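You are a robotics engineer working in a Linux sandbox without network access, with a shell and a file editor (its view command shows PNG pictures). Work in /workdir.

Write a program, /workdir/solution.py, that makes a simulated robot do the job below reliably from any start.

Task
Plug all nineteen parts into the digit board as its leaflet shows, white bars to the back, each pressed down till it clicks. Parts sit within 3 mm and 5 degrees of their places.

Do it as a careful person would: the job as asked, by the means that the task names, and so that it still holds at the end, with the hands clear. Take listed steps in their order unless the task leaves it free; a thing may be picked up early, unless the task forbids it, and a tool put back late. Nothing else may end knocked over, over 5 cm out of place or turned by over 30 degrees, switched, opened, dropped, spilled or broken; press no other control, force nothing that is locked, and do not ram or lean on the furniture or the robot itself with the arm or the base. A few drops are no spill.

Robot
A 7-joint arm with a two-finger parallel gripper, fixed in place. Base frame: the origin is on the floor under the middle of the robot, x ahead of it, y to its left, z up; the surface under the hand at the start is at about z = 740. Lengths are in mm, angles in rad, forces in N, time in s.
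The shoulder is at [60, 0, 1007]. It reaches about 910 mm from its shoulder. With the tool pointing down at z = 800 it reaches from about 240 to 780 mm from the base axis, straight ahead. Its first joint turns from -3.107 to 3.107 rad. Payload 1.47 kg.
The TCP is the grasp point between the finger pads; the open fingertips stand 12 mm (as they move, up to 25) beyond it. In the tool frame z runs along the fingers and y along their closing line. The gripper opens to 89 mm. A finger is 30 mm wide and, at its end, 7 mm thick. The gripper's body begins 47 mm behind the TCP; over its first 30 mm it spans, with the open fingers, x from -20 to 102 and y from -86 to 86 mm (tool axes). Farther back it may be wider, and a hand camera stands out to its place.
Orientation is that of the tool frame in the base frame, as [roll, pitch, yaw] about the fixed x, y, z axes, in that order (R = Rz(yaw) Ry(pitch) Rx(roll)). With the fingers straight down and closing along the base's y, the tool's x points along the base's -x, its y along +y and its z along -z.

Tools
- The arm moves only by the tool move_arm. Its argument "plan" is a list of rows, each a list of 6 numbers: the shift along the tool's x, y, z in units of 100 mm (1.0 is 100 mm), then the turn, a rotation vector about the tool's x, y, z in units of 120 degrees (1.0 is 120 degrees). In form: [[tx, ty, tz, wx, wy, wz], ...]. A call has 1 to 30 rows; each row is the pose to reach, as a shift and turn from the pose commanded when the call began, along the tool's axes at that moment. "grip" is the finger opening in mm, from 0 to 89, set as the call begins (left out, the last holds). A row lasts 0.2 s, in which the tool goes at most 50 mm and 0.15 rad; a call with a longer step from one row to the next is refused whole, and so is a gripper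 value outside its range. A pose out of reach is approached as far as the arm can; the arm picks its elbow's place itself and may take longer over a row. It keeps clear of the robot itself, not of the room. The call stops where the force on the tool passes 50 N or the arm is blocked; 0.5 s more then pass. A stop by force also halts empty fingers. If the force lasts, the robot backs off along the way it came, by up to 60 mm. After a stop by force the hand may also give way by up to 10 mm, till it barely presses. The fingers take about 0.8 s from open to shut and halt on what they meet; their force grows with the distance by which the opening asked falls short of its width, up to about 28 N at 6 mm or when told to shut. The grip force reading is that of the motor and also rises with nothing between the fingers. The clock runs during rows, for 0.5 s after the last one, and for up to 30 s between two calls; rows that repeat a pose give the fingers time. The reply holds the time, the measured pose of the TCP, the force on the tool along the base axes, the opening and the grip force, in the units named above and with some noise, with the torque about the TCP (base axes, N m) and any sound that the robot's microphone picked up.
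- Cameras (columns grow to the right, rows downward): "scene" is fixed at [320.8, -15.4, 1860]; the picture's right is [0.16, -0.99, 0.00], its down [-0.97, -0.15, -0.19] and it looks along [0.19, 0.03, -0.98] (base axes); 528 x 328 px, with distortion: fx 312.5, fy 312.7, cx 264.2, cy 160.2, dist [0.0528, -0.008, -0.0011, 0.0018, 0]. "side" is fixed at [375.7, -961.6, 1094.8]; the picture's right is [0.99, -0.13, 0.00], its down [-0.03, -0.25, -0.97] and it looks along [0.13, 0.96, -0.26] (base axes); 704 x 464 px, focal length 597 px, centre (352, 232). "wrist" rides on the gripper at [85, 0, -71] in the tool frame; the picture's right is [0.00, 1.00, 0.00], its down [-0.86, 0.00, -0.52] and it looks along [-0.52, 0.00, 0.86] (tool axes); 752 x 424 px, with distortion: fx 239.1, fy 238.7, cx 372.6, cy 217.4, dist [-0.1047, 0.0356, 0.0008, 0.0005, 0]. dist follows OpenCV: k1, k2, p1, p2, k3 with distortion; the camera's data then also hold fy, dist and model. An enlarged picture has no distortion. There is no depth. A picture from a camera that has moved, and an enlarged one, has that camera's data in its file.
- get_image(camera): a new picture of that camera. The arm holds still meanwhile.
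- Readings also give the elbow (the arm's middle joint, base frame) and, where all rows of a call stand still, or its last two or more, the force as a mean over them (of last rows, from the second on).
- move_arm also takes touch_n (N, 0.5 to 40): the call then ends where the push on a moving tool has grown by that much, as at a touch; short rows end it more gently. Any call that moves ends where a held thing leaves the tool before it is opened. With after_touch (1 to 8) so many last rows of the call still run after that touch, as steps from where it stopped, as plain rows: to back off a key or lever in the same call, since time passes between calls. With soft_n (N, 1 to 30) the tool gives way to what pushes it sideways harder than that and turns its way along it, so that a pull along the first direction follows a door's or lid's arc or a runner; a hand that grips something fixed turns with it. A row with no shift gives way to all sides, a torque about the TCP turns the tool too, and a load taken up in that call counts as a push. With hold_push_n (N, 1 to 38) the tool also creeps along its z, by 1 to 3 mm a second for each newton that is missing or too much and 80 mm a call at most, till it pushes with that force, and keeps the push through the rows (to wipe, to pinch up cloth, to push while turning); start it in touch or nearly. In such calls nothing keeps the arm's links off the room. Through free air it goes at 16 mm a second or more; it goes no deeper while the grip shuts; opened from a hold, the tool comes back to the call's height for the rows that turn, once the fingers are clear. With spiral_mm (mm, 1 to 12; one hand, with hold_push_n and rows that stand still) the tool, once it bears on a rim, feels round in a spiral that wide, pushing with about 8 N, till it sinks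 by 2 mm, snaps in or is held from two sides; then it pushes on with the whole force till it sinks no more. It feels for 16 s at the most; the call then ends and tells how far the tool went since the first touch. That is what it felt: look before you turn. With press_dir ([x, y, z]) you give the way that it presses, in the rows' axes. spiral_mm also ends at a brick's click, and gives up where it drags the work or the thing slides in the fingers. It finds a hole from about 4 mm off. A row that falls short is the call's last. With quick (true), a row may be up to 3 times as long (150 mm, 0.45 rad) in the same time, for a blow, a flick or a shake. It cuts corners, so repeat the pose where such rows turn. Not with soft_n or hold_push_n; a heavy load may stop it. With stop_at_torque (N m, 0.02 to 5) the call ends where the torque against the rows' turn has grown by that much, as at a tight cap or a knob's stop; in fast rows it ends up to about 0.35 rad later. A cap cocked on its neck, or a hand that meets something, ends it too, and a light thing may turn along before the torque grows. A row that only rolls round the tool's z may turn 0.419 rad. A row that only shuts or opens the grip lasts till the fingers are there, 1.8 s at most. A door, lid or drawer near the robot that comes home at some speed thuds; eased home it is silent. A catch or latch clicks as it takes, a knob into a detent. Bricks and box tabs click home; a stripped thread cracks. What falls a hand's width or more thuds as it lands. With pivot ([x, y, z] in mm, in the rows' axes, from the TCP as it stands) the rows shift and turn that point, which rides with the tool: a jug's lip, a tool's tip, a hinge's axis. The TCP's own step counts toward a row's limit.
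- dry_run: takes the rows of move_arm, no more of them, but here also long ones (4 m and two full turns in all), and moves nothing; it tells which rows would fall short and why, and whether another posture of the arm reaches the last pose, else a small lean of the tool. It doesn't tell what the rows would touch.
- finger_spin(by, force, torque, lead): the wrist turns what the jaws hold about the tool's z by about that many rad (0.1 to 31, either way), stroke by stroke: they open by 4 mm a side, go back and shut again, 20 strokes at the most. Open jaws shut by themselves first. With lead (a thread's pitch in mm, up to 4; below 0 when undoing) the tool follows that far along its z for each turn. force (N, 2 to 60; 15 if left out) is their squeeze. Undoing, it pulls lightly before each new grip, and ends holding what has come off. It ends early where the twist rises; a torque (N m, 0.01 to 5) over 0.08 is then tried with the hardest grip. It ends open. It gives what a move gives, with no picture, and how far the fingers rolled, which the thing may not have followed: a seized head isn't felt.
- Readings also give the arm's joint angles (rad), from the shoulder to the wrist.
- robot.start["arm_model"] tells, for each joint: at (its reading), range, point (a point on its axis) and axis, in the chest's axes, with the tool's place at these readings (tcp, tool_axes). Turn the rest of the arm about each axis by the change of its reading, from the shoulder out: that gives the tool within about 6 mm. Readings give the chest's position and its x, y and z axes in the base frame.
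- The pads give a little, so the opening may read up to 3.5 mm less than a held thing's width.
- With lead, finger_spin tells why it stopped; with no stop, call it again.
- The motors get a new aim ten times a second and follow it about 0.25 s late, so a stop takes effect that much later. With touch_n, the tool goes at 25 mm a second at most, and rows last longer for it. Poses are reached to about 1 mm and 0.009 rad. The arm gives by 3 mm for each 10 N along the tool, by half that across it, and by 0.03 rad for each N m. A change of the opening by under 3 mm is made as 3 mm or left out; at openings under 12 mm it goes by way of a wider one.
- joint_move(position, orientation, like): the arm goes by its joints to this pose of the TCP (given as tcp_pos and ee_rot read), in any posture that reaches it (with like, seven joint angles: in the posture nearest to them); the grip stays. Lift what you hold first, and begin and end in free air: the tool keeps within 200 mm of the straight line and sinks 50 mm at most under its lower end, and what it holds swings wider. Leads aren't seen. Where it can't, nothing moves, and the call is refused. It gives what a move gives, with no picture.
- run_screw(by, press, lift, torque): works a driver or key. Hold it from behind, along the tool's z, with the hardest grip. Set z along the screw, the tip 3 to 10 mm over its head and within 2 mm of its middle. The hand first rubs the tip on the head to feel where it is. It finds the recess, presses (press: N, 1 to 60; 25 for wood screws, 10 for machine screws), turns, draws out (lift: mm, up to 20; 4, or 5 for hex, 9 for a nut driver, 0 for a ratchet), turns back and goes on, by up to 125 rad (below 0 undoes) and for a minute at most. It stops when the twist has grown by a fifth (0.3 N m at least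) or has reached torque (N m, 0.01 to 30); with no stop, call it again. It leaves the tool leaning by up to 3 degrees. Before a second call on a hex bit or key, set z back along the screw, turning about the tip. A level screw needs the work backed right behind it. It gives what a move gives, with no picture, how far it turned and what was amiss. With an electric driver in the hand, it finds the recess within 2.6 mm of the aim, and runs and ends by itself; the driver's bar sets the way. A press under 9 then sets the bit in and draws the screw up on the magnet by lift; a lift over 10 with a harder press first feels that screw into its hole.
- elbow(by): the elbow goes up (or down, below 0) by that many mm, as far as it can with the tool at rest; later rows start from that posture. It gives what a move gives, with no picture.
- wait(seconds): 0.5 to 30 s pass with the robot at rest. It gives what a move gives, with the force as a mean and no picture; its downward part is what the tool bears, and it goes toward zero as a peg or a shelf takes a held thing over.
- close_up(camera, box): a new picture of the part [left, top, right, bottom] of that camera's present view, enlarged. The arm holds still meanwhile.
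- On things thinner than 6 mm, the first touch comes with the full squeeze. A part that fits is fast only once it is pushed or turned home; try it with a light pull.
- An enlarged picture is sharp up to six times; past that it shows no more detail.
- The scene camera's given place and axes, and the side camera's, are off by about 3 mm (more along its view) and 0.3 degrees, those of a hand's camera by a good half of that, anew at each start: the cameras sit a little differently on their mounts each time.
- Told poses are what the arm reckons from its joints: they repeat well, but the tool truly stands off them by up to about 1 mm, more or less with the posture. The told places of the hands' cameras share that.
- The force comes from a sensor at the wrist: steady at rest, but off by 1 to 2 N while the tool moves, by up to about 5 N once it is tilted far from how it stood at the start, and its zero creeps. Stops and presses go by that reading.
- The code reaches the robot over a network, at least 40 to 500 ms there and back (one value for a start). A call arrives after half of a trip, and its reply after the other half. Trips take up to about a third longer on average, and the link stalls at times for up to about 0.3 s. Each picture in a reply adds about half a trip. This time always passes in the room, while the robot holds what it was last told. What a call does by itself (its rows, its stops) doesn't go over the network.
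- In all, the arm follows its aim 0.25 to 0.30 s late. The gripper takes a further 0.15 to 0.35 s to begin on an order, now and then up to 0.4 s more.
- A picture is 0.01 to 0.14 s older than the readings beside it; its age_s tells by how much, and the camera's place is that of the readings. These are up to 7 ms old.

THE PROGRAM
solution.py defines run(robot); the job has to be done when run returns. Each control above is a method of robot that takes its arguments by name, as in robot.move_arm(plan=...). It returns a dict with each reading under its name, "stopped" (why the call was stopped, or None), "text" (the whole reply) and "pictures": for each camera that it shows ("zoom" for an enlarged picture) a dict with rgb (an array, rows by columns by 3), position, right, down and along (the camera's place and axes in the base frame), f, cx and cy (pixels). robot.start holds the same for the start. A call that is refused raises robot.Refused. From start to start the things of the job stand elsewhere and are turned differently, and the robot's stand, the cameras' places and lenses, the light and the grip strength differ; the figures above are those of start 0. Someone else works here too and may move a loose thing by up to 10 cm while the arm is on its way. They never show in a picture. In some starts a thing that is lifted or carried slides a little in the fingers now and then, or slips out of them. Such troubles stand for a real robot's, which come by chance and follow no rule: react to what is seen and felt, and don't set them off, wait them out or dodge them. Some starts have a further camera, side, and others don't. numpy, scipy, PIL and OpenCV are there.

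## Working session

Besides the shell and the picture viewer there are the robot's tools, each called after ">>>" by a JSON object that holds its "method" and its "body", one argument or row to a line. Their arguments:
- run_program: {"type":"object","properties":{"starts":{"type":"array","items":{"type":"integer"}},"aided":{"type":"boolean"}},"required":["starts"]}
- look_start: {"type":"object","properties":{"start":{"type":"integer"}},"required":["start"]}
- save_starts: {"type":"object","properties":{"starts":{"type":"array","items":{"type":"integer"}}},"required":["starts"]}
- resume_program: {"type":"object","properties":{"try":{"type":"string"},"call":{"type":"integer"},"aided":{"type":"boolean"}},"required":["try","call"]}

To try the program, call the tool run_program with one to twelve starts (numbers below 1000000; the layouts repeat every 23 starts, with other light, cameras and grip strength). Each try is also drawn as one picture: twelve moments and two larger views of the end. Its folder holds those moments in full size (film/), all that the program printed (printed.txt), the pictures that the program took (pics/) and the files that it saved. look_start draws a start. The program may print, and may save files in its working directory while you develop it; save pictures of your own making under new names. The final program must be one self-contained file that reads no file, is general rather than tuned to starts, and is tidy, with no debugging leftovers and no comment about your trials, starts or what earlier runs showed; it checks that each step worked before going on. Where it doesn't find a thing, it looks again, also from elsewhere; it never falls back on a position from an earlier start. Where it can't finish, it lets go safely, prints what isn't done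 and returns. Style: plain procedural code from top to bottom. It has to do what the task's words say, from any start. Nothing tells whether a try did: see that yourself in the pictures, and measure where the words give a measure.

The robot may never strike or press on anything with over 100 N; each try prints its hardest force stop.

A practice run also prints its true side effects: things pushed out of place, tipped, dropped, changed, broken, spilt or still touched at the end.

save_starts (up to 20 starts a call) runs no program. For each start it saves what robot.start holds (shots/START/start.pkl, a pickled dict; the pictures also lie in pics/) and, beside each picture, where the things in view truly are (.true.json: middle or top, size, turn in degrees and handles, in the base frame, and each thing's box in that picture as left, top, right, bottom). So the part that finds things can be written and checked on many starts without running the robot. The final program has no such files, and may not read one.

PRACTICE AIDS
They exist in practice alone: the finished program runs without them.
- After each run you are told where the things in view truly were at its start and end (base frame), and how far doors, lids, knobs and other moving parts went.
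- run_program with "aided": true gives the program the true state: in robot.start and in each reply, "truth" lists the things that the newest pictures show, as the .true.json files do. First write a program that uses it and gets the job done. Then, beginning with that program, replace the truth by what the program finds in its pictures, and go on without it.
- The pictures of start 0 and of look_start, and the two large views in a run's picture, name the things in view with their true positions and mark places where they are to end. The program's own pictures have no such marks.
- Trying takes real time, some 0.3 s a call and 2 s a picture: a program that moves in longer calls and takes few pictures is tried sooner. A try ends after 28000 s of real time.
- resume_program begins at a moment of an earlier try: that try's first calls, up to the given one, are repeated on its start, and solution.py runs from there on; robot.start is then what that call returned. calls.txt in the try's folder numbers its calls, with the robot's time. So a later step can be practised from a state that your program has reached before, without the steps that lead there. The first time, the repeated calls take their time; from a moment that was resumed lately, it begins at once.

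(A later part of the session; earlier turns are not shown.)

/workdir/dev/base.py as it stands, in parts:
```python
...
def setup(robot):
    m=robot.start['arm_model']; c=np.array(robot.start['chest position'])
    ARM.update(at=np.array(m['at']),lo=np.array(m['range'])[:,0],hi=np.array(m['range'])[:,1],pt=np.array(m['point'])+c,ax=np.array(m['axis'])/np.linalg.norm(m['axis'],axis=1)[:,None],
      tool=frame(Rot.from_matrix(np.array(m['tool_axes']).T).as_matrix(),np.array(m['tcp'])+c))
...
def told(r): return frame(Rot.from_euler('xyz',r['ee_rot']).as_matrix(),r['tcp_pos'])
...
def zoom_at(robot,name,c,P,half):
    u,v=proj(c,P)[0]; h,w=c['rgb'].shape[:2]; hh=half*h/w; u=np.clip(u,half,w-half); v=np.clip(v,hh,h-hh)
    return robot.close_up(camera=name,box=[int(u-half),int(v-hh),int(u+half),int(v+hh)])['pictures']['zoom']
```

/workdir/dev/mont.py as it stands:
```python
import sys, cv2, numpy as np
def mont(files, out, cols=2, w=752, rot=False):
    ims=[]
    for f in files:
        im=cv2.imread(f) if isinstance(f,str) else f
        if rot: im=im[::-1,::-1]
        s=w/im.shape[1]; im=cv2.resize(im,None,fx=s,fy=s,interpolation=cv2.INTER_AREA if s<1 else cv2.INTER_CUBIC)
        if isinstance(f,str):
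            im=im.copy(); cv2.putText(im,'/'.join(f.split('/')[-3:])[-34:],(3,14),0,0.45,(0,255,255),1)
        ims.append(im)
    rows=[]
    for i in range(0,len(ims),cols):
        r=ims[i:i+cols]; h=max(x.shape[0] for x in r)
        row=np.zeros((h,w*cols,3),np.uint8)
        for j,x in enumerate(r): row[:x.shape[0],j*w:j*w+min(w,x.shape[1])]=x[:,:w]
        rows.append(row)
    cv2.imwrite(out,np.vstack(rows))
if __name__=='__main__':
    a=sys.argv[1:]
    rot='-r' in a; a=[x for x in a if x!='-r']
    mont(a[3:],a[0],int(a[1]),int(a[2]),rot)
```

View /workdir/pics/a.png

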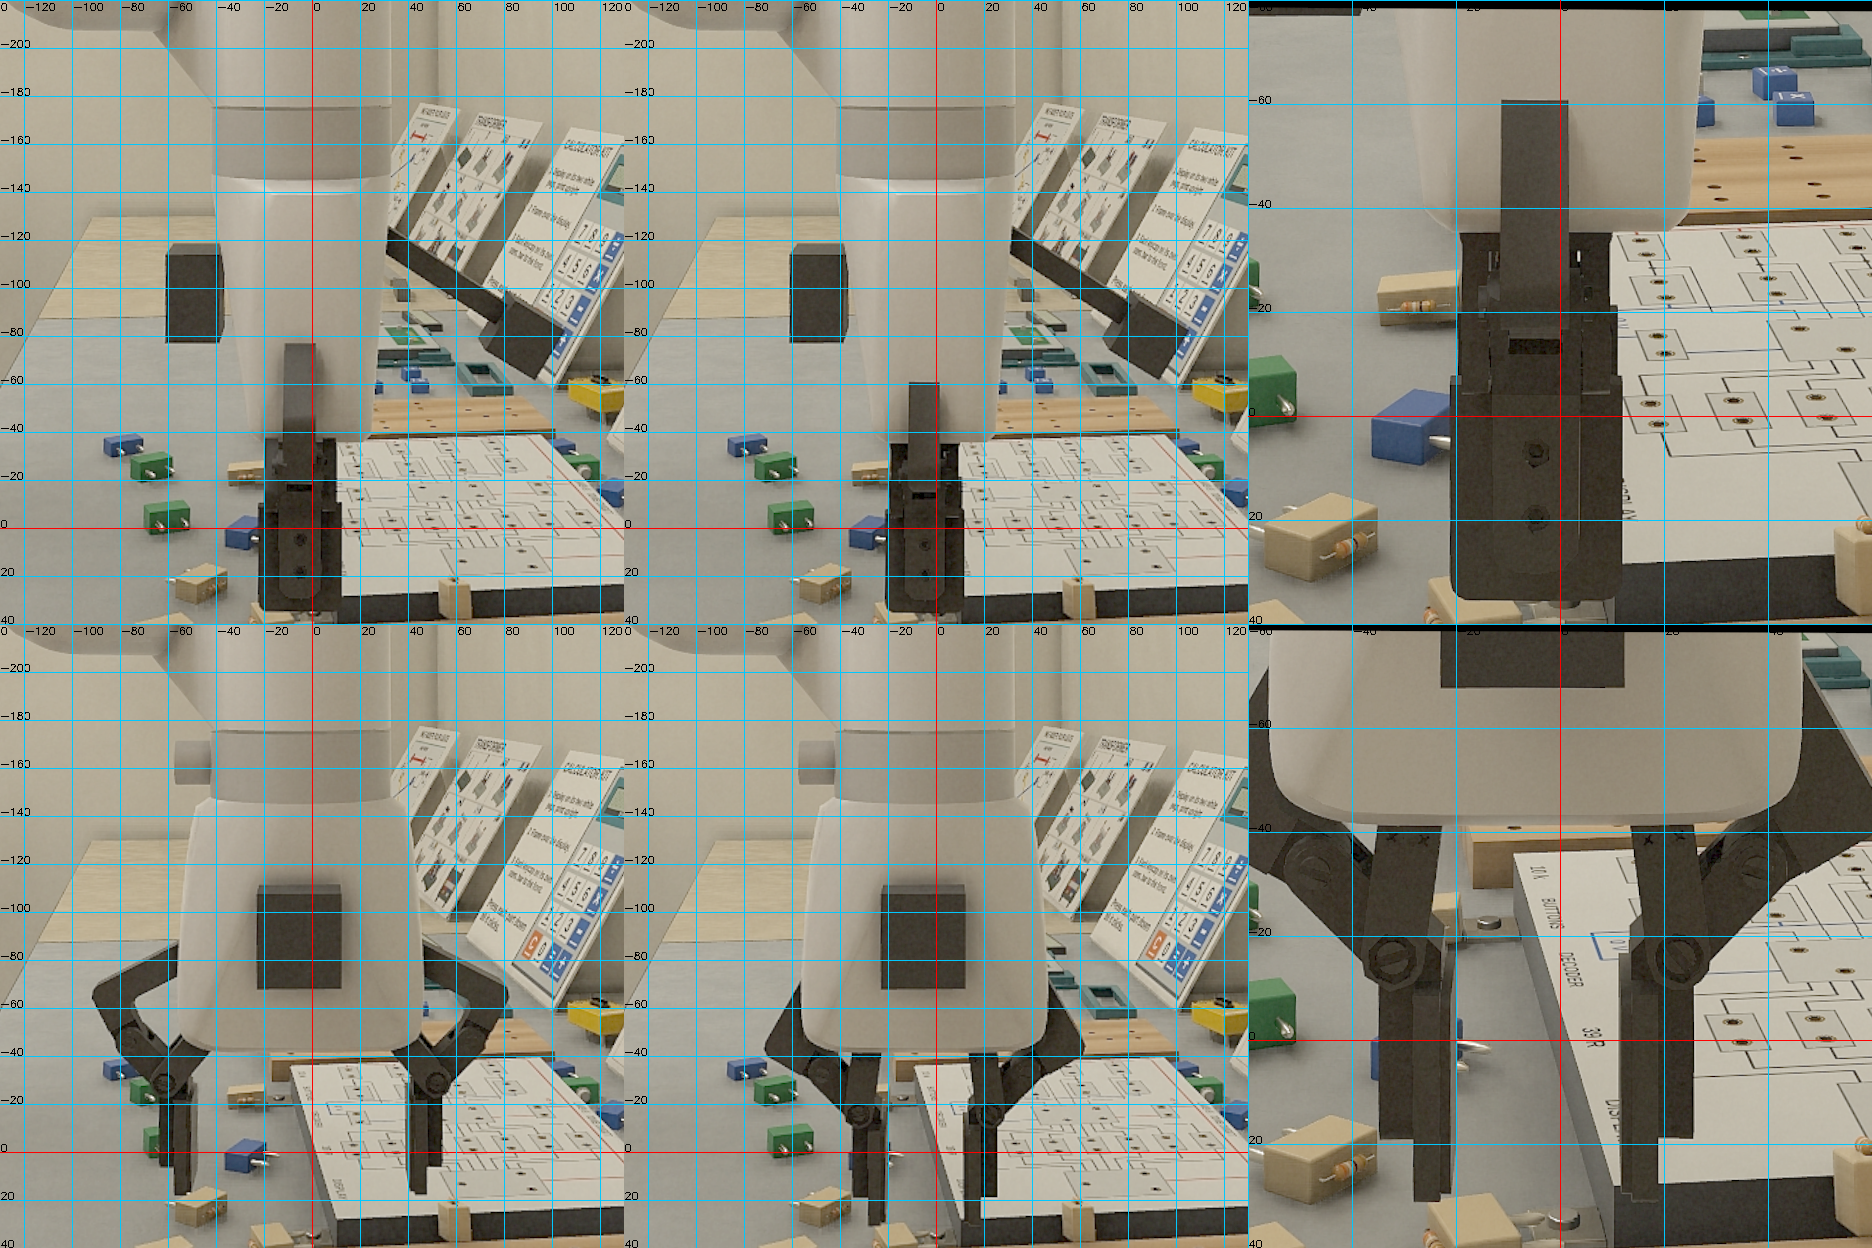

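```bash
cd /workdir; cat > dev/a2.py <<'EOF'
import sys; sys.path.insert(0,'dev')
from base import *
from mont import mont
out=pickle.load(open('runs/007_start0/e1.pkl','rb'))
mont([o[4]['rgb'][...,::-1] for o in out[12:20]],'pics/a.png',2,752)
EOF
python3 dev/a2.py
```

```text
(no output)
```

View /workdir/pics/a.png

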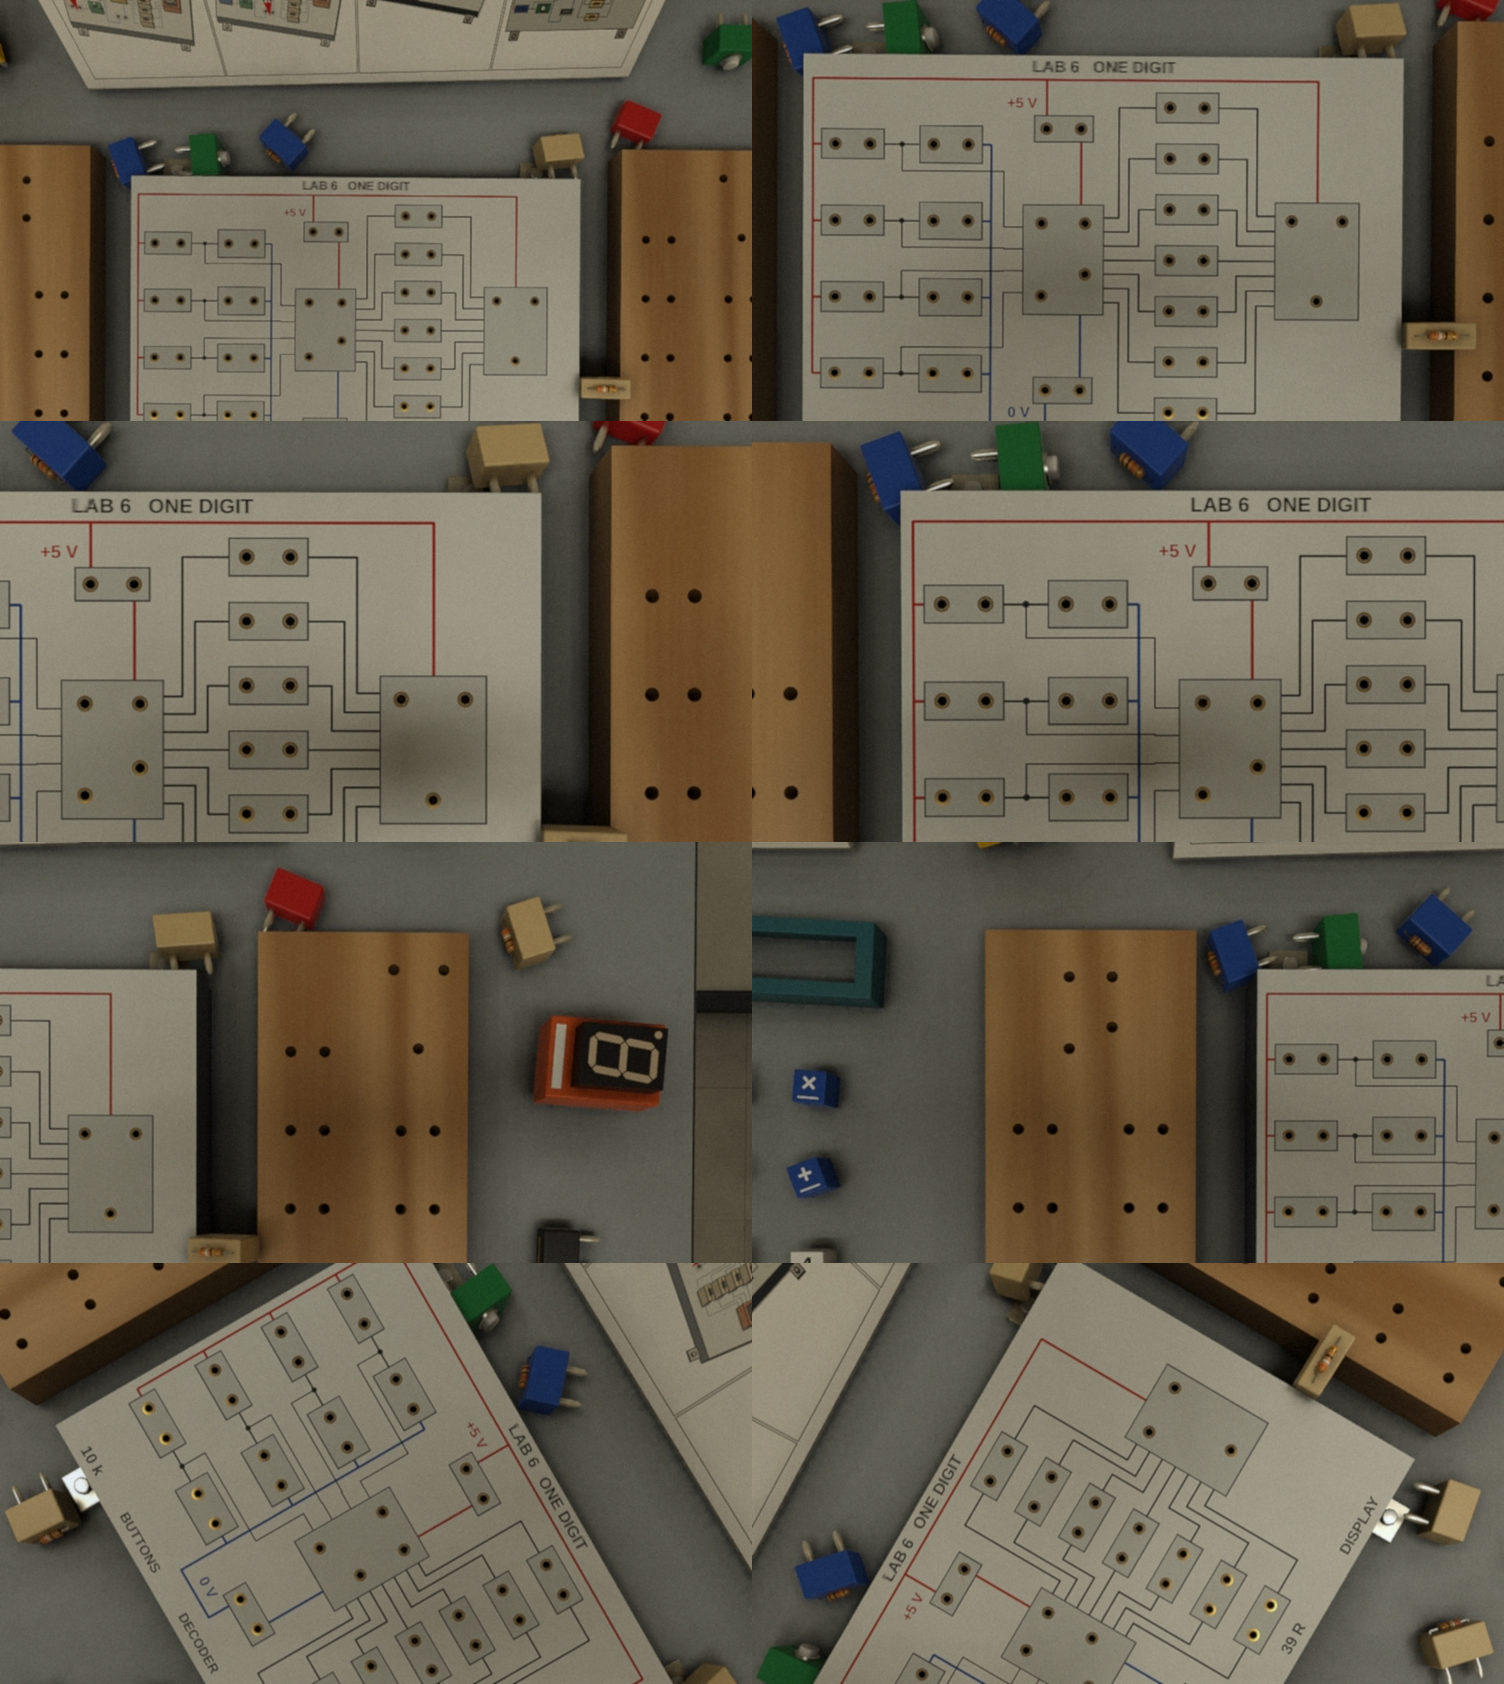

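```bash
cd /workdir; cat > dev/a3.py <<'EOF'
import sys; sys.path.insert(0,'dev')
from base import *
from scipy.optimize import least_squares
from scipy import ndimage as ni
np.set_printoptions(suppress=True,precision=2,linewidth=150)
out=pickle.load(open('runs/007_start0/e1.pkl','rb'))
V=[o[4] for o in out[12:20]]
def holes(c,r):
    g=c['rgb'].max(2).astype(np.float32)
    k=int(r*4)|1
    bg=cv2.morphologyEx(cv2.GaussianBlur(g,(0,0),1),cv2.MORPH_CLOSE,cv2.getStructuringElement(cv2.MORPH_ELLIPSE,(k+4,k+4)))
    d=cv2.GaussianBlur(g,(0,0),.7)/bg
    n,L,st,ce=cv2.connectedComponentsWithStats((d<.42).astype(np.uint8))
    o=[]
    for i in range(1,n):
        w,h,a=st[i,2:]
        if 1.2*r*r<a<7*r*r and max(w,h)<1.5*min(w,h) and a>.6*w*h: o.append((*ce[i],np.sqrt(a/np.pi)))
    return np.array(o)
def back(c,uv,z):
    d=np.outer((uv[:,0]-c['cx'])/c['f'],c['right'])+np.outer((uv[:,1]-c['cy'])/c['f'],c['down'])+c['along']
    return c['position']+d*((z-c['position'][2])/d[:,2])[:,None]
pts=[];obs=[]
for k,c in enumerate(V):
    h=holes(c,2.2*c['f']/(c['position'][2]-762)); P=back(c,h,762)
    for p,u in zip(P,h):
        d=[np.linalg.norm(p-q) for q in pts]
        if d and min(d)<7: j=int(np.argmin(d))
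        else: j=len(pts); pts.append(p)
        obs.append((k,j,u[0],u[1],u[2]/c['f']*(c['position'][2]-762)))
obs=np.array(obs); pts=np.array(pts); K=obs[:,0].astype(int); J=obs[:,1].astype(int)
Rc=np.array([np.c_[c['right'],c['down'],c['along']] for c in V]); Pc=np.array([c['position'] for c in V])
F=np.array([[c['f'],c['cx'],c['cy']] for c in V])
rack=(np.abs(pts[:,1]-10)>175)
def res(x):
    P=np.c_[x[8:].reshape(-1,2),np.where(rack,x[7],x[6])]
    d=np.einsum('nij,ni->nj',Rc[K],P[J]-Pc[K]); d=(d-x[:3])@Rot.from_rotvec(x[3:6]).as_matrix()
    return np.r_[(d[:,:2]/d[:,2:]*F[K,:1]+F[K,1:]-obs[:,2:4]).ravel(),x[:3]/2*.5,x[3:6]/.003*.5]
s=least_squares(res,np.r_[np.zeros(6),762,762,pts[:,:2].ravel()],loss='soft_l1',f_scale=.5)
print(s.x[:3],np.degrees(s.x[3:6]),s.x[6:8]); r=res(s.x)[:-6].reshape(-1,2)
for k in range(8): print(k,r[K==k].mean(0),r[K==k].std(0))
P=s.x[8:].reshape(-1,2)
for j in np.lexsort((P[:,0],np.round(P[:,1]/4))): print(P[j],(J==j).sum(),obs[J==j,4].mean().round(2))
EOF
python3 dev/a3.py
```

```text
[ 0.68 -0.54  0.12] [-0.05  0.03 -0.08] [760.33 756.39]
0 [-0.   -0.11] [0.22 0.19]
1 [0.17 0.14] [0.17 0.1 ]
2 [-0.34 -0.11] [0.1  0.12]
3 [ 0.25 -0.05] [0.11 0.08]
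4 [0.07 0.01] [0.16 0.06]
5 [-0.15 -0.05] [0.19 0.1 ]
6 [-0.1   0.03] [0.12 0.16]
7 [-0.03  0.12] [0.15 0.24]
[ 647.07 -407.68] 1 1.64
[ 659.6  -399.06] 1 1.55
[ 650.67 -390.13] 1 1.61
[ 662.83 -381.88] 1 1.81
[ 703.06 -293.6 ] 1 2.32
[ 569.45 -289.03] 1 2.57
[ 613.5  -288.97] 1 2.63
[ 659.28 -279.51] 2 2.32
[ 525.04 -270.08] 1 2.51
[ 613.34 -270.05] 2 2.57
[ 569.43 -269.95] 2 2.52
[ 703.22 -265.5 ] 2 2.4
[ 481.73 -227.23] 1 2.55
[ 525.55 -227.24] 2 2.52
[ 569.57 -227.22] 4 2.6
[ 613.47 -227.18] 3 2.54
[ 657.38 -227.17] 3 2.52
[ 481.7  -208.25] 1 2.59
[ 525.6  -208.05] 3 2.54
[ 569.57 -208.13] 5 2.54
[ 613.51 -208.09] 4 2.53
[ 657.37 -208.03] 4 2.46
[ 539.1  -187.44] 1 1.48
[ 556.51 -187.82] 2 1.51
[ 725.38 -185.71] 1 2.05
[ 558.91 -164.45] 1 2.19
[ 703.72 -129.81] 2 2.27
[ 610.71 -123.76] 5 1.81
[ 566.76 -109.76] 5 1.75
[610.73 -95.71] 5 1.8
[504.81 -47.28] 2 1.61
[532.9  -47.25] 2 1.71
[560.74 -47.19] 5 1.69
[588.75 -47.26] 6 1.83
[616.76 -47.16] 6 1.81
[644.75 -47.24] 6 1.85
[672.76 -47.22] 6 1.83
[504.85 -28.13] 2 1.61
[532.84 -28.16] 3 1.55
[560.77 -28.23] 5 1.78
[588.77 -28.27] 6 1.75
[616.77 -28.22] 6 1.81
[644.78 -28.22] 6 1.81
[672.76 -28.2 ] 6 1.84
[516.9   20.86] 2 1.71
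[580.78  18.29] 6 1.76
[608.77  18.3 ] 6 1.81
[660.74  20.77] 6 1.81
[516.89  39.89] 2 1.68
[660.75  39.77] 7 1.82
[568.8   42.32] 6 1.74
[608.78  42.29] 7 1.82
[525.92  82.88] 2 1.67
[567.77  82.89] 5 1.74
[609.77  82.89] 5 1.8
[651.74  82.79] 6 1.82
[525.83 101.84] 3 1.6
[567.83 101.88] 5 1.73
[609.76 101.82] 5 1.78
[651.78 101.86] 5 1.82
[525.86 137.01] 3 1.6
[567.82 136.94] 5 1.69
[609.85 136.9 ] 5 1.84
[651.84 136.9 ] 5 1.84
[525.87 156.03] 3 1.6
[567.85 155.96] 5 1.75
[609.82 155.87] 5 1.78
[651.84 155.85] 5 1.8
[481.61 225.19] 1 2.65
[525.65 224.92] 2 2.47
[569.63 224.74] 4 2.49
[613.55 224.78] 3 2.54
[481.5  244.23] 1 2.69
[525.63 244.  ] 2 2.49
[569.62 243.73] 2 2.47
[613.51 243.74] 2 2.47
[670.46 253.18] 2 2.35
[698.45 253.06] 2 2.3
[658.58 277.13] 1 2.51
[698.42 277.15] 1 2.49
[569.68 286.68] 1 2.62
[613.54 286.6 ] 1 2.59
[569.72 305.66] 1 2.55
[613.52 305.7 ] 1 2.62
```

```bash
cd /workdir; cat >> dev/a3.py <<'EOF'
Rm=Rot.from_rotvec(s.x[3:6]).as_matrix()
def ortho(k,z,x0,x1,y0,y1,sc):
    c=V[k]; X,Y=np.meshgrid(np.arange(x1,x0,-1/sc),np.arange(y1,y0,-1/sc),indexing='ij')
    P=np.stack([X+588.8,Y+10.3,0*X+z],-1); d=((P-Pc[k])@Rc[k]-s.x[:3])@Rm
    uv=(d[...,:2]/d[...,2:]*F[k,0]+F[k,1:]).astype(np.float32)
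    im=cv2.remap(c['rgb'][...,::-1].copy(),uv[...,0],uv[...,1],cv2.INTER_LINEAR)
    im=(255*(im/255.)**.7).astype(np.uint8)
    for v in range(-500,500,10):
        col=(0,0,255) if v%50==0 else (255,200,0)
        y=int(round((x1-v)*sc)); x=int(round((y1-v)*sc))
        for yy in range(-500,500,10):
            cv2.circle(im,(int(round((y1-yy)*sc)),y),1,col if yy%50==0 else (255,200,0),-1)
        if v%20==0: cv2.putText(im,str(v),(x-10,10),0,.35,(255,255,255)); cv2.putText(im,str(v),(0,y+3),0,.35,(255,255,255))
    return im
from mont import mont
mont([ortho(3,760.3,40,160,60,220,4),ortho(2,760.3,40,160,-220,-60,4),ortho(5,756,40,160,170,330,4),ortho(4,756,40,160,-340,-180,4),
ortho(6,760.3,-150,-30,70,230,4),ortho(7,756,-150,-30,-260,-100,4),ortho(6,742,-170,-50,70,230,4),ortho(0,740,100,250,-210,210,640/420)],'pics/a.png',3,640)
EOF
python3 dev/a3.py >/dev/null
```

```text
(no output)
```

View /workdir/pics/a.png

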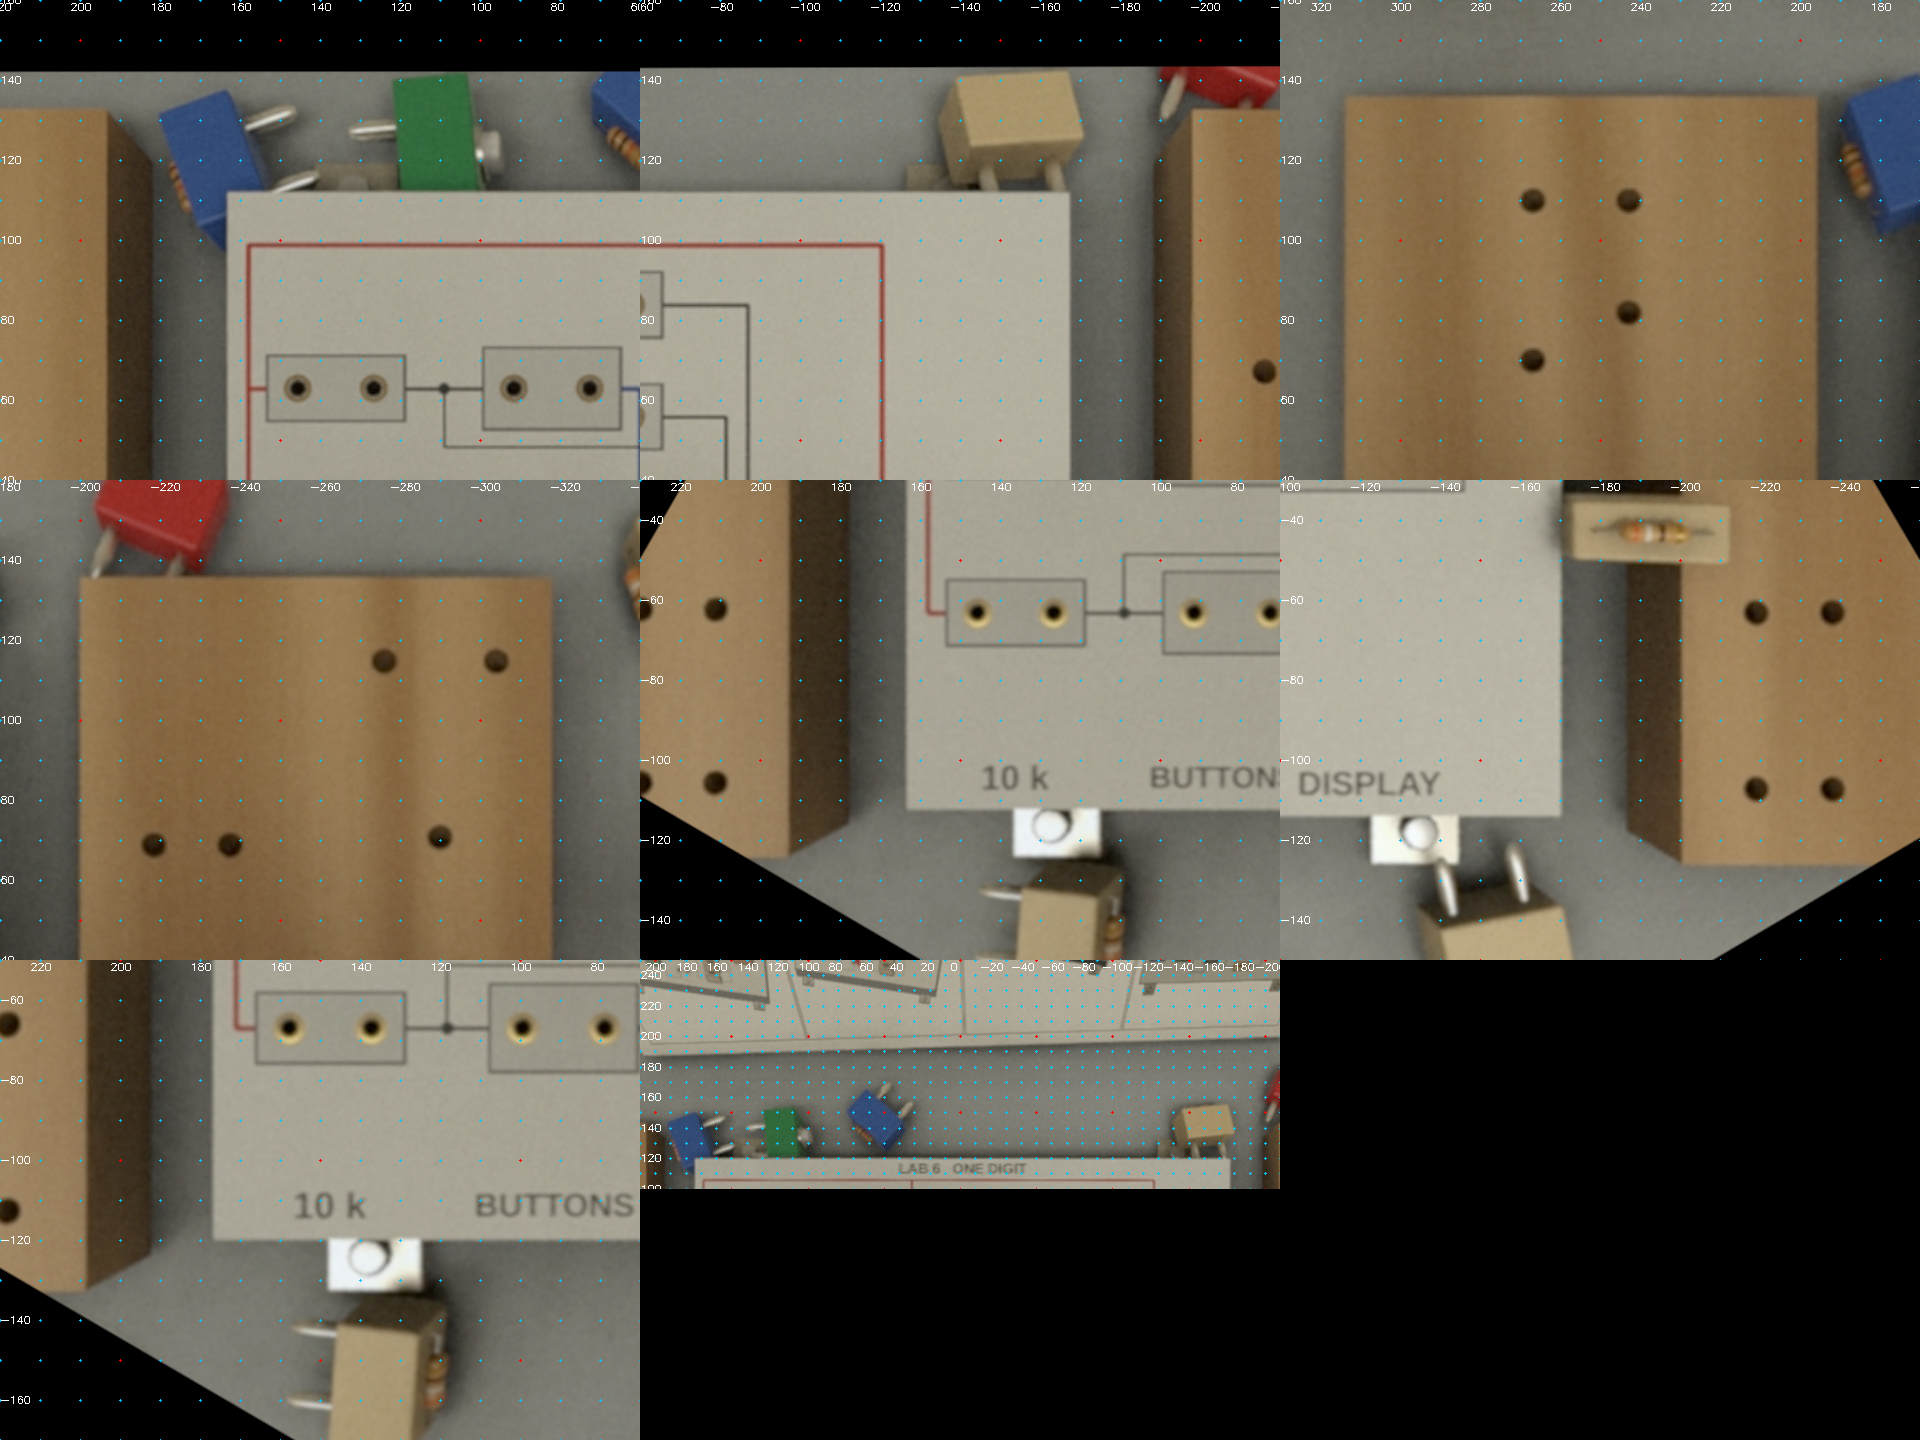

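```bash
cd /workdir; cat > dev/a4.py <<'EOF'
import sys; sys.path.insert(0,'dev')
from base import *
from mont import mont
def projd(c,P):
    d=P-np.array(c['position']); z=d@c['along']; x=d@c['right']/z; y=d@c['down']/z
    k1,k2,p1,p2,k3=c.get('dist',[0]*5); r=x*x+y*y; s=1+k1*r+k2*r*r
    return np.stack([(x*s+2*p1*x*y+p2*(r+2*x*x))*c['f']+c['cx'],(y*s+p1*(r+2*y*y)+2*p2*x*y)*c.get('fy',c['f'])+c['cy']],-1).astype(np.float32)
ims=[]
for s in range(23):
    st=pickle.load(open(f'shots/{s}/start.pkl','rb')); c=st['pictures']['scene']
    X,Y=np.meshgrid(np.arange(950,200,-2.8),np.arange(750,-650,-2.8),indexing='ij')
    uv=projd(c,np.stack([X,Y,0*X+750],-1)); im=cv2.remap(c['rgb'][...,::-1].copy(),uv[...,0],uv[...,1],cv2.INTER_CUBIC)
    cv2.putText(im,str(s),(5,20),0,.7,(0,255,255),2); ims.append(im)
    w=st['pictures']['wrist']; T=told(st); 
    print(s,st['tcp_pos'],st['ee_rot'],st['chest position'],np.round(T[:3,:3].T@(w['position']-T[:3,3]),1),np.round(T[:3,:3].T@w['along'],3),np.round(T[:3,:3].T@w['right'],2),w['f'],w['cx'],w['cy'],w['rgb'].shape[:2],c['rgb'].shape[:2],c['f'])
mont(ims,'pics/a.png',4,500)
EOF
python3 dev/a4.py
```

```text
0 [369.4, -249.3, 1083.5] [-3.141, 0.0, -3.14] [0.1, -0.0, 1007.0] [ 85.7  -1.7 -70.8] [-0.515  0.     0.857] [-0.  1. -0.] 239.1 372.6 217.4 (424, 752) (328, 528) 312.5
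1 [408.0, 123.9, 1026.5] [-3.141, -0.002, -3.141] [0.0, 0.1, 1007.0] [ 84.    1.6 -70.8] [-0.517 -0.001  0.856] [-0.  1. -0.] 239.1 372.6 217.4 (424, 752) (328, 528) 443.1
2 [337.2, -347.6, 1062.4] [3.142, 0.0, -3.14] [-0.0, 0.0, 1007.1] [ 85.6  -1.3 -71. ] [-0.517 -0.001  0.856] [-0.  1.  0.] 239.1 372.6 217.4 (424, 752) (328, 528) 340.8
3 [445.0, -128.8, 995.9] [-3.14, 0.002, -3.141] [-0.0, -0.1, 1007.0] [ 84.    1.7 -70.7] [-0.516  0.002  0.857] [-0.  1. -0.] 239.1 372.6 217.4 (424, 752) (328, 528) 325.2
4 [415.1, 335.7, 1047.2] [-3.14, 0.0, 3.14] [0.0, -0.1, 1007.0] [ 85.7   1.6 -70.6] [-0.516  0.001  0.856] [ 0.  1. -0.] 239.1 372.6 217.4 (424, 752) (328, 528) 443.1
5 [410.8, -341.4, 1038.2] [-3.141, 0.0, 3.14] [-0.1, -0.0, 1007.1] [ 87.1  -0.2 -71. ] [-0.515  0.001  0.857] [-0.  1. -0.] 239.1 372.6 217.4 (424, 752) (328, 528) 443.1
6 [399.2, -293.0, 1074.4] [-3.142, -0.002, -3.141] [-0.0, 0.0, 1007.3] [ 85.7   0.9 -70.9] [-0.517  0.001  0.856] [-0.  1. -0.] 239.1 372.6 217.4 (424, 752) (328, 528) 303.9
7 [339.8, -311.9, 1070.0] [-3.142, 0.0, 3.141] [0.1, -0.0, 1006.9] [ 86.7  -1.4 -70.7] [-0.517  0.001  0.856] [ 0.  1. -0.] 239.1 372.6 217.4 (424, 752) (328, 528) 254.4
8 [449.0, 270.8, 1022.5] [-3.142, 0.0, -3.141] [-0.1, 0.0, 1006.9] [ 85.8  -1.7 -70.5] [-0.517 -0.001  0.856] [-0.  1.  0.] 239.1 372.6 217.4 (424, 752) (328, 528) 376.3
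9 [222.9, 320.0, 1053.9] [-3.141, 0.0, 3.142] [-0.3, -0.1, 1006.9] [ 84.    1.8 -71. ] [-0.517  0.     0.856] [-0.  1. -0.] 239.1 372.6 217.4 (424, 752) (328, 528) 354.2
10 [460.4, -270.3, 1033.0] [-3.141, 0.001, -3.14] [-0.1, 0.0, 1006.9] [ 86.8  -0.4 -70.9] [-0.517  0.     0.856] [-0.  1. -0.] 239.1 372.6 217.4 (424, 752) (328, 528) 358.5
11 [431.6, 54.7, 1004.0] [-3.141, 0.0, 3.141] [0.1, 0.1, 1006.9] [ 83.5  -0.8 -70.9] [-0.518  0.001  0.856] [-0.  1. -0.] 239.1 372.6 217.4 (424, 752) (328, 528) 310.9
12 [468.6, -17.8, 1075.7] [-3.142, 0.0, 3.141] [0.0, 0.1, 1007.1] [ 86.9  -1.1 -70.8] [-0.518 -0.001  0.855] [0. 1. 0.] 239.1 372.6 217.4 (424, 752) (328, 528) 443.1
13 [261.1, 276.8, 1006.7] [3.142, 0.0, -3.14] [0.3, -0.1, 1007.0] [ 85.3  -2.  -70.7] [-0.517  0.     0.856] [-0.  1. -0.] 239.1 372.6 217.4 (424, 752) (328, 528) 338.9
14 [412.2, 339.5, 1054.1] [-3.141, 0.0, -3.141] [0.0, 0.1, 1007.2] [ 86.6  -0.5 -70.9] [-0.518  0.001  0.855] [ 0.  1. -0.] 239.1 372.6 217.4 (424, 752) (328, 528) 271.4
15 [371.0, 125.3, 1084.3] [3.141, 0.0, -3.141] [-0.1, 0.1, 1006.9] [ 85.6  -1.5 -71. ] [-0.517 -0.001  0.856] [-0.  1.  0.] 239.1 372.6 217.4 (424, 752) (328, 528) 320.3
16 [459.7, 52.9, 1051.4] [-3.14, 0.0, -3.14] [0.0, 0.1, 1006.9] [ 86.8  -1.3 -70.9] [-0.518  0.001  0.856] [-0.  1. -0.] 239.1 372.6 217.4 (424, 752) (328, 528) 360.1
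17 [260.2, 403.9, 1016.2] [3.142, 0.0, -3.14] [-0.1, -0.0, 1006.9] [ 86.6  -0.3 -70.6] [-0.517 -0.001  0.856] [-0.  1.  0.] 239.1 372.6 217.4 (424, 752) (328, 528) 347.7
18 [378.0, -100.8, 1085.4] [-3.141, 0.0, 3.141] [0.0, 0.0, 1006.9] [ 83.4   1.7 -71. ] [-0.517  0.001  0.856] [-0.  1. -0.] 239.1 372.6 217.4 (424, 752) (328, 528) 294.7
19 [460.3, -51.9, 1020.7] [-3.141, 0.0, -3.14] [0.1, -0.1, 1007.0] [ 83.9  -1.5 -70.8] [-0.517 -0.001  0.856] [-0.  1.  0.] 239.1 372.6 217.4 (424, 752) (328, 528) 443.1
20 [408.2, -344.2, 1063.6] [3.141, 0.0, -3.14] [0.0, -0.1, 1007.0] [ 86.3   1.6 -70.6] [-0.516 -0.001  0.856] [-0.  1.  0.] 239.1 372.6 217.4 (424, 752) (328, 528) 443.1
21 [455.0, -86.2, 1003.0] [-3.139, 0.0, -3.14] [-0.1, -0.0, 1007.1] [ 84.8   1.7 -70.8] [-0.516  0.001  0.856] [ 0.  1. -0.] 239.1 372.6 217.4 (424, 752) (328, 528) 443.1
22 [480.4, -184.5, 1047.2] [3.141, 0.002, -3.142] [0.1, 0.0, 1006.8] [ 86.4   1.6 -70.8] [-0.516 -0.002  0.857] [-0.  1.  0.] 239.1 372.6 217.4 (424, 752) (328, 528) 221.4
```

View /workdir/pics/a.png

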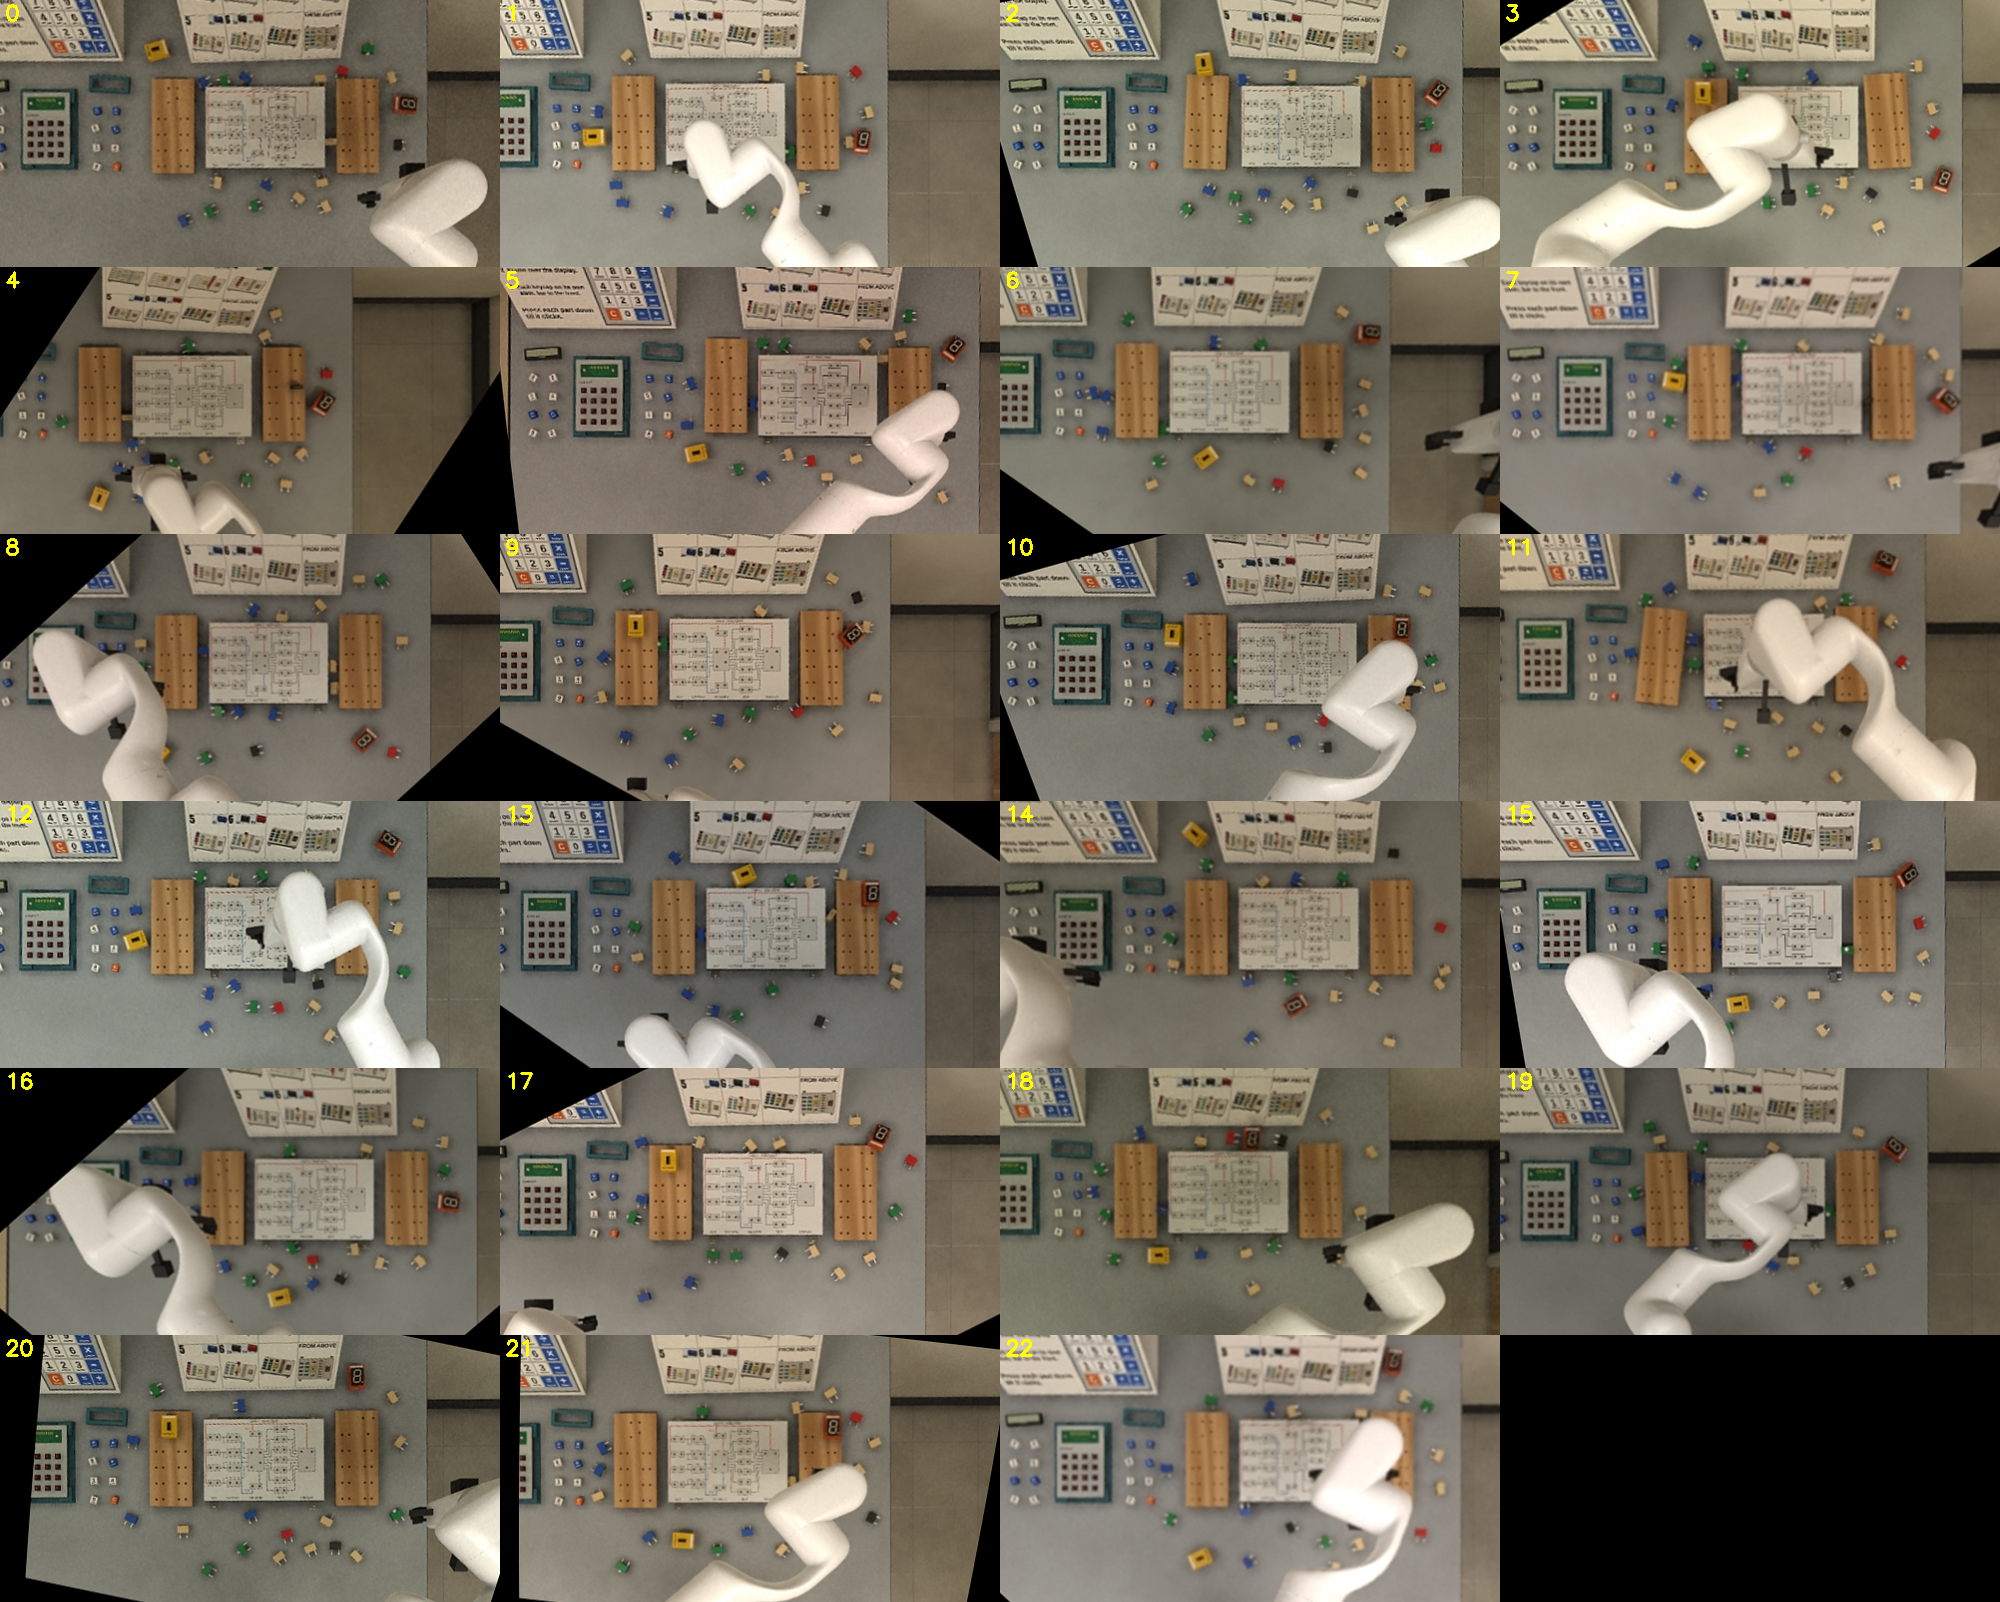

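```bash
cd /workdir; cat > dev/truth.py <<'EOF'
import json,os,numpy as np
def truth(s):
    seen={}
    for c in ['scene','wrist','side']:
        f=f'/workdir/shots/{s%23}/pics/000_{c}.true.json'
        for t in json.load(open(f))['things']: seen[(t['name'],tuple(t['centre']))]=t
    return list(seen.values())
EOF
python3 - <<'EOF'
import sys; sys.path.insert(0,'/workdir/dev')
from truth import *
L=[]
for s in range(23):
    T=truth(s)
    for t in T:
        c=np.array(t['centre']); d=np.linalg.norm(c-[60,0,1007]); az=np.degrees(np.arctan2(c[1],c[0]-60))
        L.append((round(d),s,t['name'][:7],t['centre'],t['yaw'],t['tilt'],round((t['yaw']-az+180)%360-180)))
    print(s,len(T),end='; ')
L.sort(reverse=True)
for l in L[:28]: print(l)
print([sum(l[0]>d for l in L) for d in (760,780,800,820,840,860)],len(L))
A=np.array([l[3] for l in L]); print(A.min(0),A.max(0)); print(L[-3:])
EOF
```

```text
0 16; 1 16; 2 16; 3 16; 4 16; 5 16; 6 16; 7 16; 8 16; 9 16; 10 16; 11 16; 12 16; 13 16; 14 16; 15 16; 16 16; 17 16; 18 16; 19 16; 20 16; 21 16; 22 16; (910, 22, 'display', [862.0, -351.0, 760.0], -97.0, 0, -73)
(908, 16, 'beige r', [815.0, -432.0, 747.0], -104.0, 90, -74)
(906, 10, 'beige r', [802.0, -450.0, 747.0], -114.0, 90, -83)
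(894, 16, 'beige r', [756.0, -498.0, 747.0], -7.0, 90, 29)
(894, 5, 'green b', [818.0, -398.0, 749.0], 176.0, 90, -156)
(886, 7, 'beige r', [818.0, -379.0, 747.0], -9.0, 90, 18)
(882, 11, 'display', [842.0, -324.0, 760.0], 156.0, 0, 179)
(877, 6, 'green b', [799.0, 395.0, 749.0], -32.0, 90, -60)
(875, 5, 'display', [721.0, -517.0, 760.0], 55.0, 0, 93)
(874, 9, 'green b', [796.0, 394.0, 749.0], 116.0, 90, 88)
(870, 2, 'beige r', [805.0, -366.0, 747.0], -29.0, 90, -3)
(869, 12, 'display', [824.0, -332.0, 760.0], 147.0, 0, 170)
(865, 8, 'green b', [826.0, -307.0, 749.0], 126.0, 90, 148)
(863, 22, 'green b', [750.0, -450.0, 749.0], -119.0, 90, -86)
(859, 3, 'beige r', [765.0, -417.0, 747.0], 179.0, 90, -150)
(858, 1, 'beige r', [783.0, 383.0, 747.0], 135.0, 90, 107)
(857, 15, 'beige r', [821.0, -297.0, 747.0], 10.0, 90, 31)
(855, 10, 'beige r', [797.0, -347.0, 747.0], 167.0, 90, -168)
(851, 22, 'beige r', [772.0, -387.0, 747.0], 163.0, 90, -168)
(849, 14, 'decoder', [849.0, 195.0, 760.0], -41.0, 0, -55)
(848, 13, 'beige r', [818.0, -278.0, 747.0], -12.0, 90, 8)
(846, 19, 'green b', [792.0, 336.0, 749.0], 104.0, 90, 79)
(846, 0, 'green b', [816.0, -278.0, 749.0], -91.0, 90, -71)
(843, 8, 'beige r', [824.0, -243.0, 747.0], 92.0, 90, 110)
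(842, 0, 'decoder', [803.0, 309.0, 760.0], -164.0, 0, 173)
(835, 16, 'green b', [674.0, -503.0, 749.0], 63.0, 90, 102)
(833, 20, 'green b', [790.0, 308.0, 749.0], -151.0, 90, -174)
(832, 20, 'display', [816.0, -244.0, 760.0], -88.0, 0, -70)
[74, 56, 48, 36, 25, 14] 368
[ 259. -517.  747.] [862. 575. 766.]
[(362, 9, 'beige r', [297.0, 87.0, 747.0], 46.0, 90, 26), (358, 16, 'decoder', [315.0, -45.0, 760.0], 14.0, 0, 24), (347, 14, 'blue re', [285.0, 44.0, 747.0], 136.0, 90, 125)]
```

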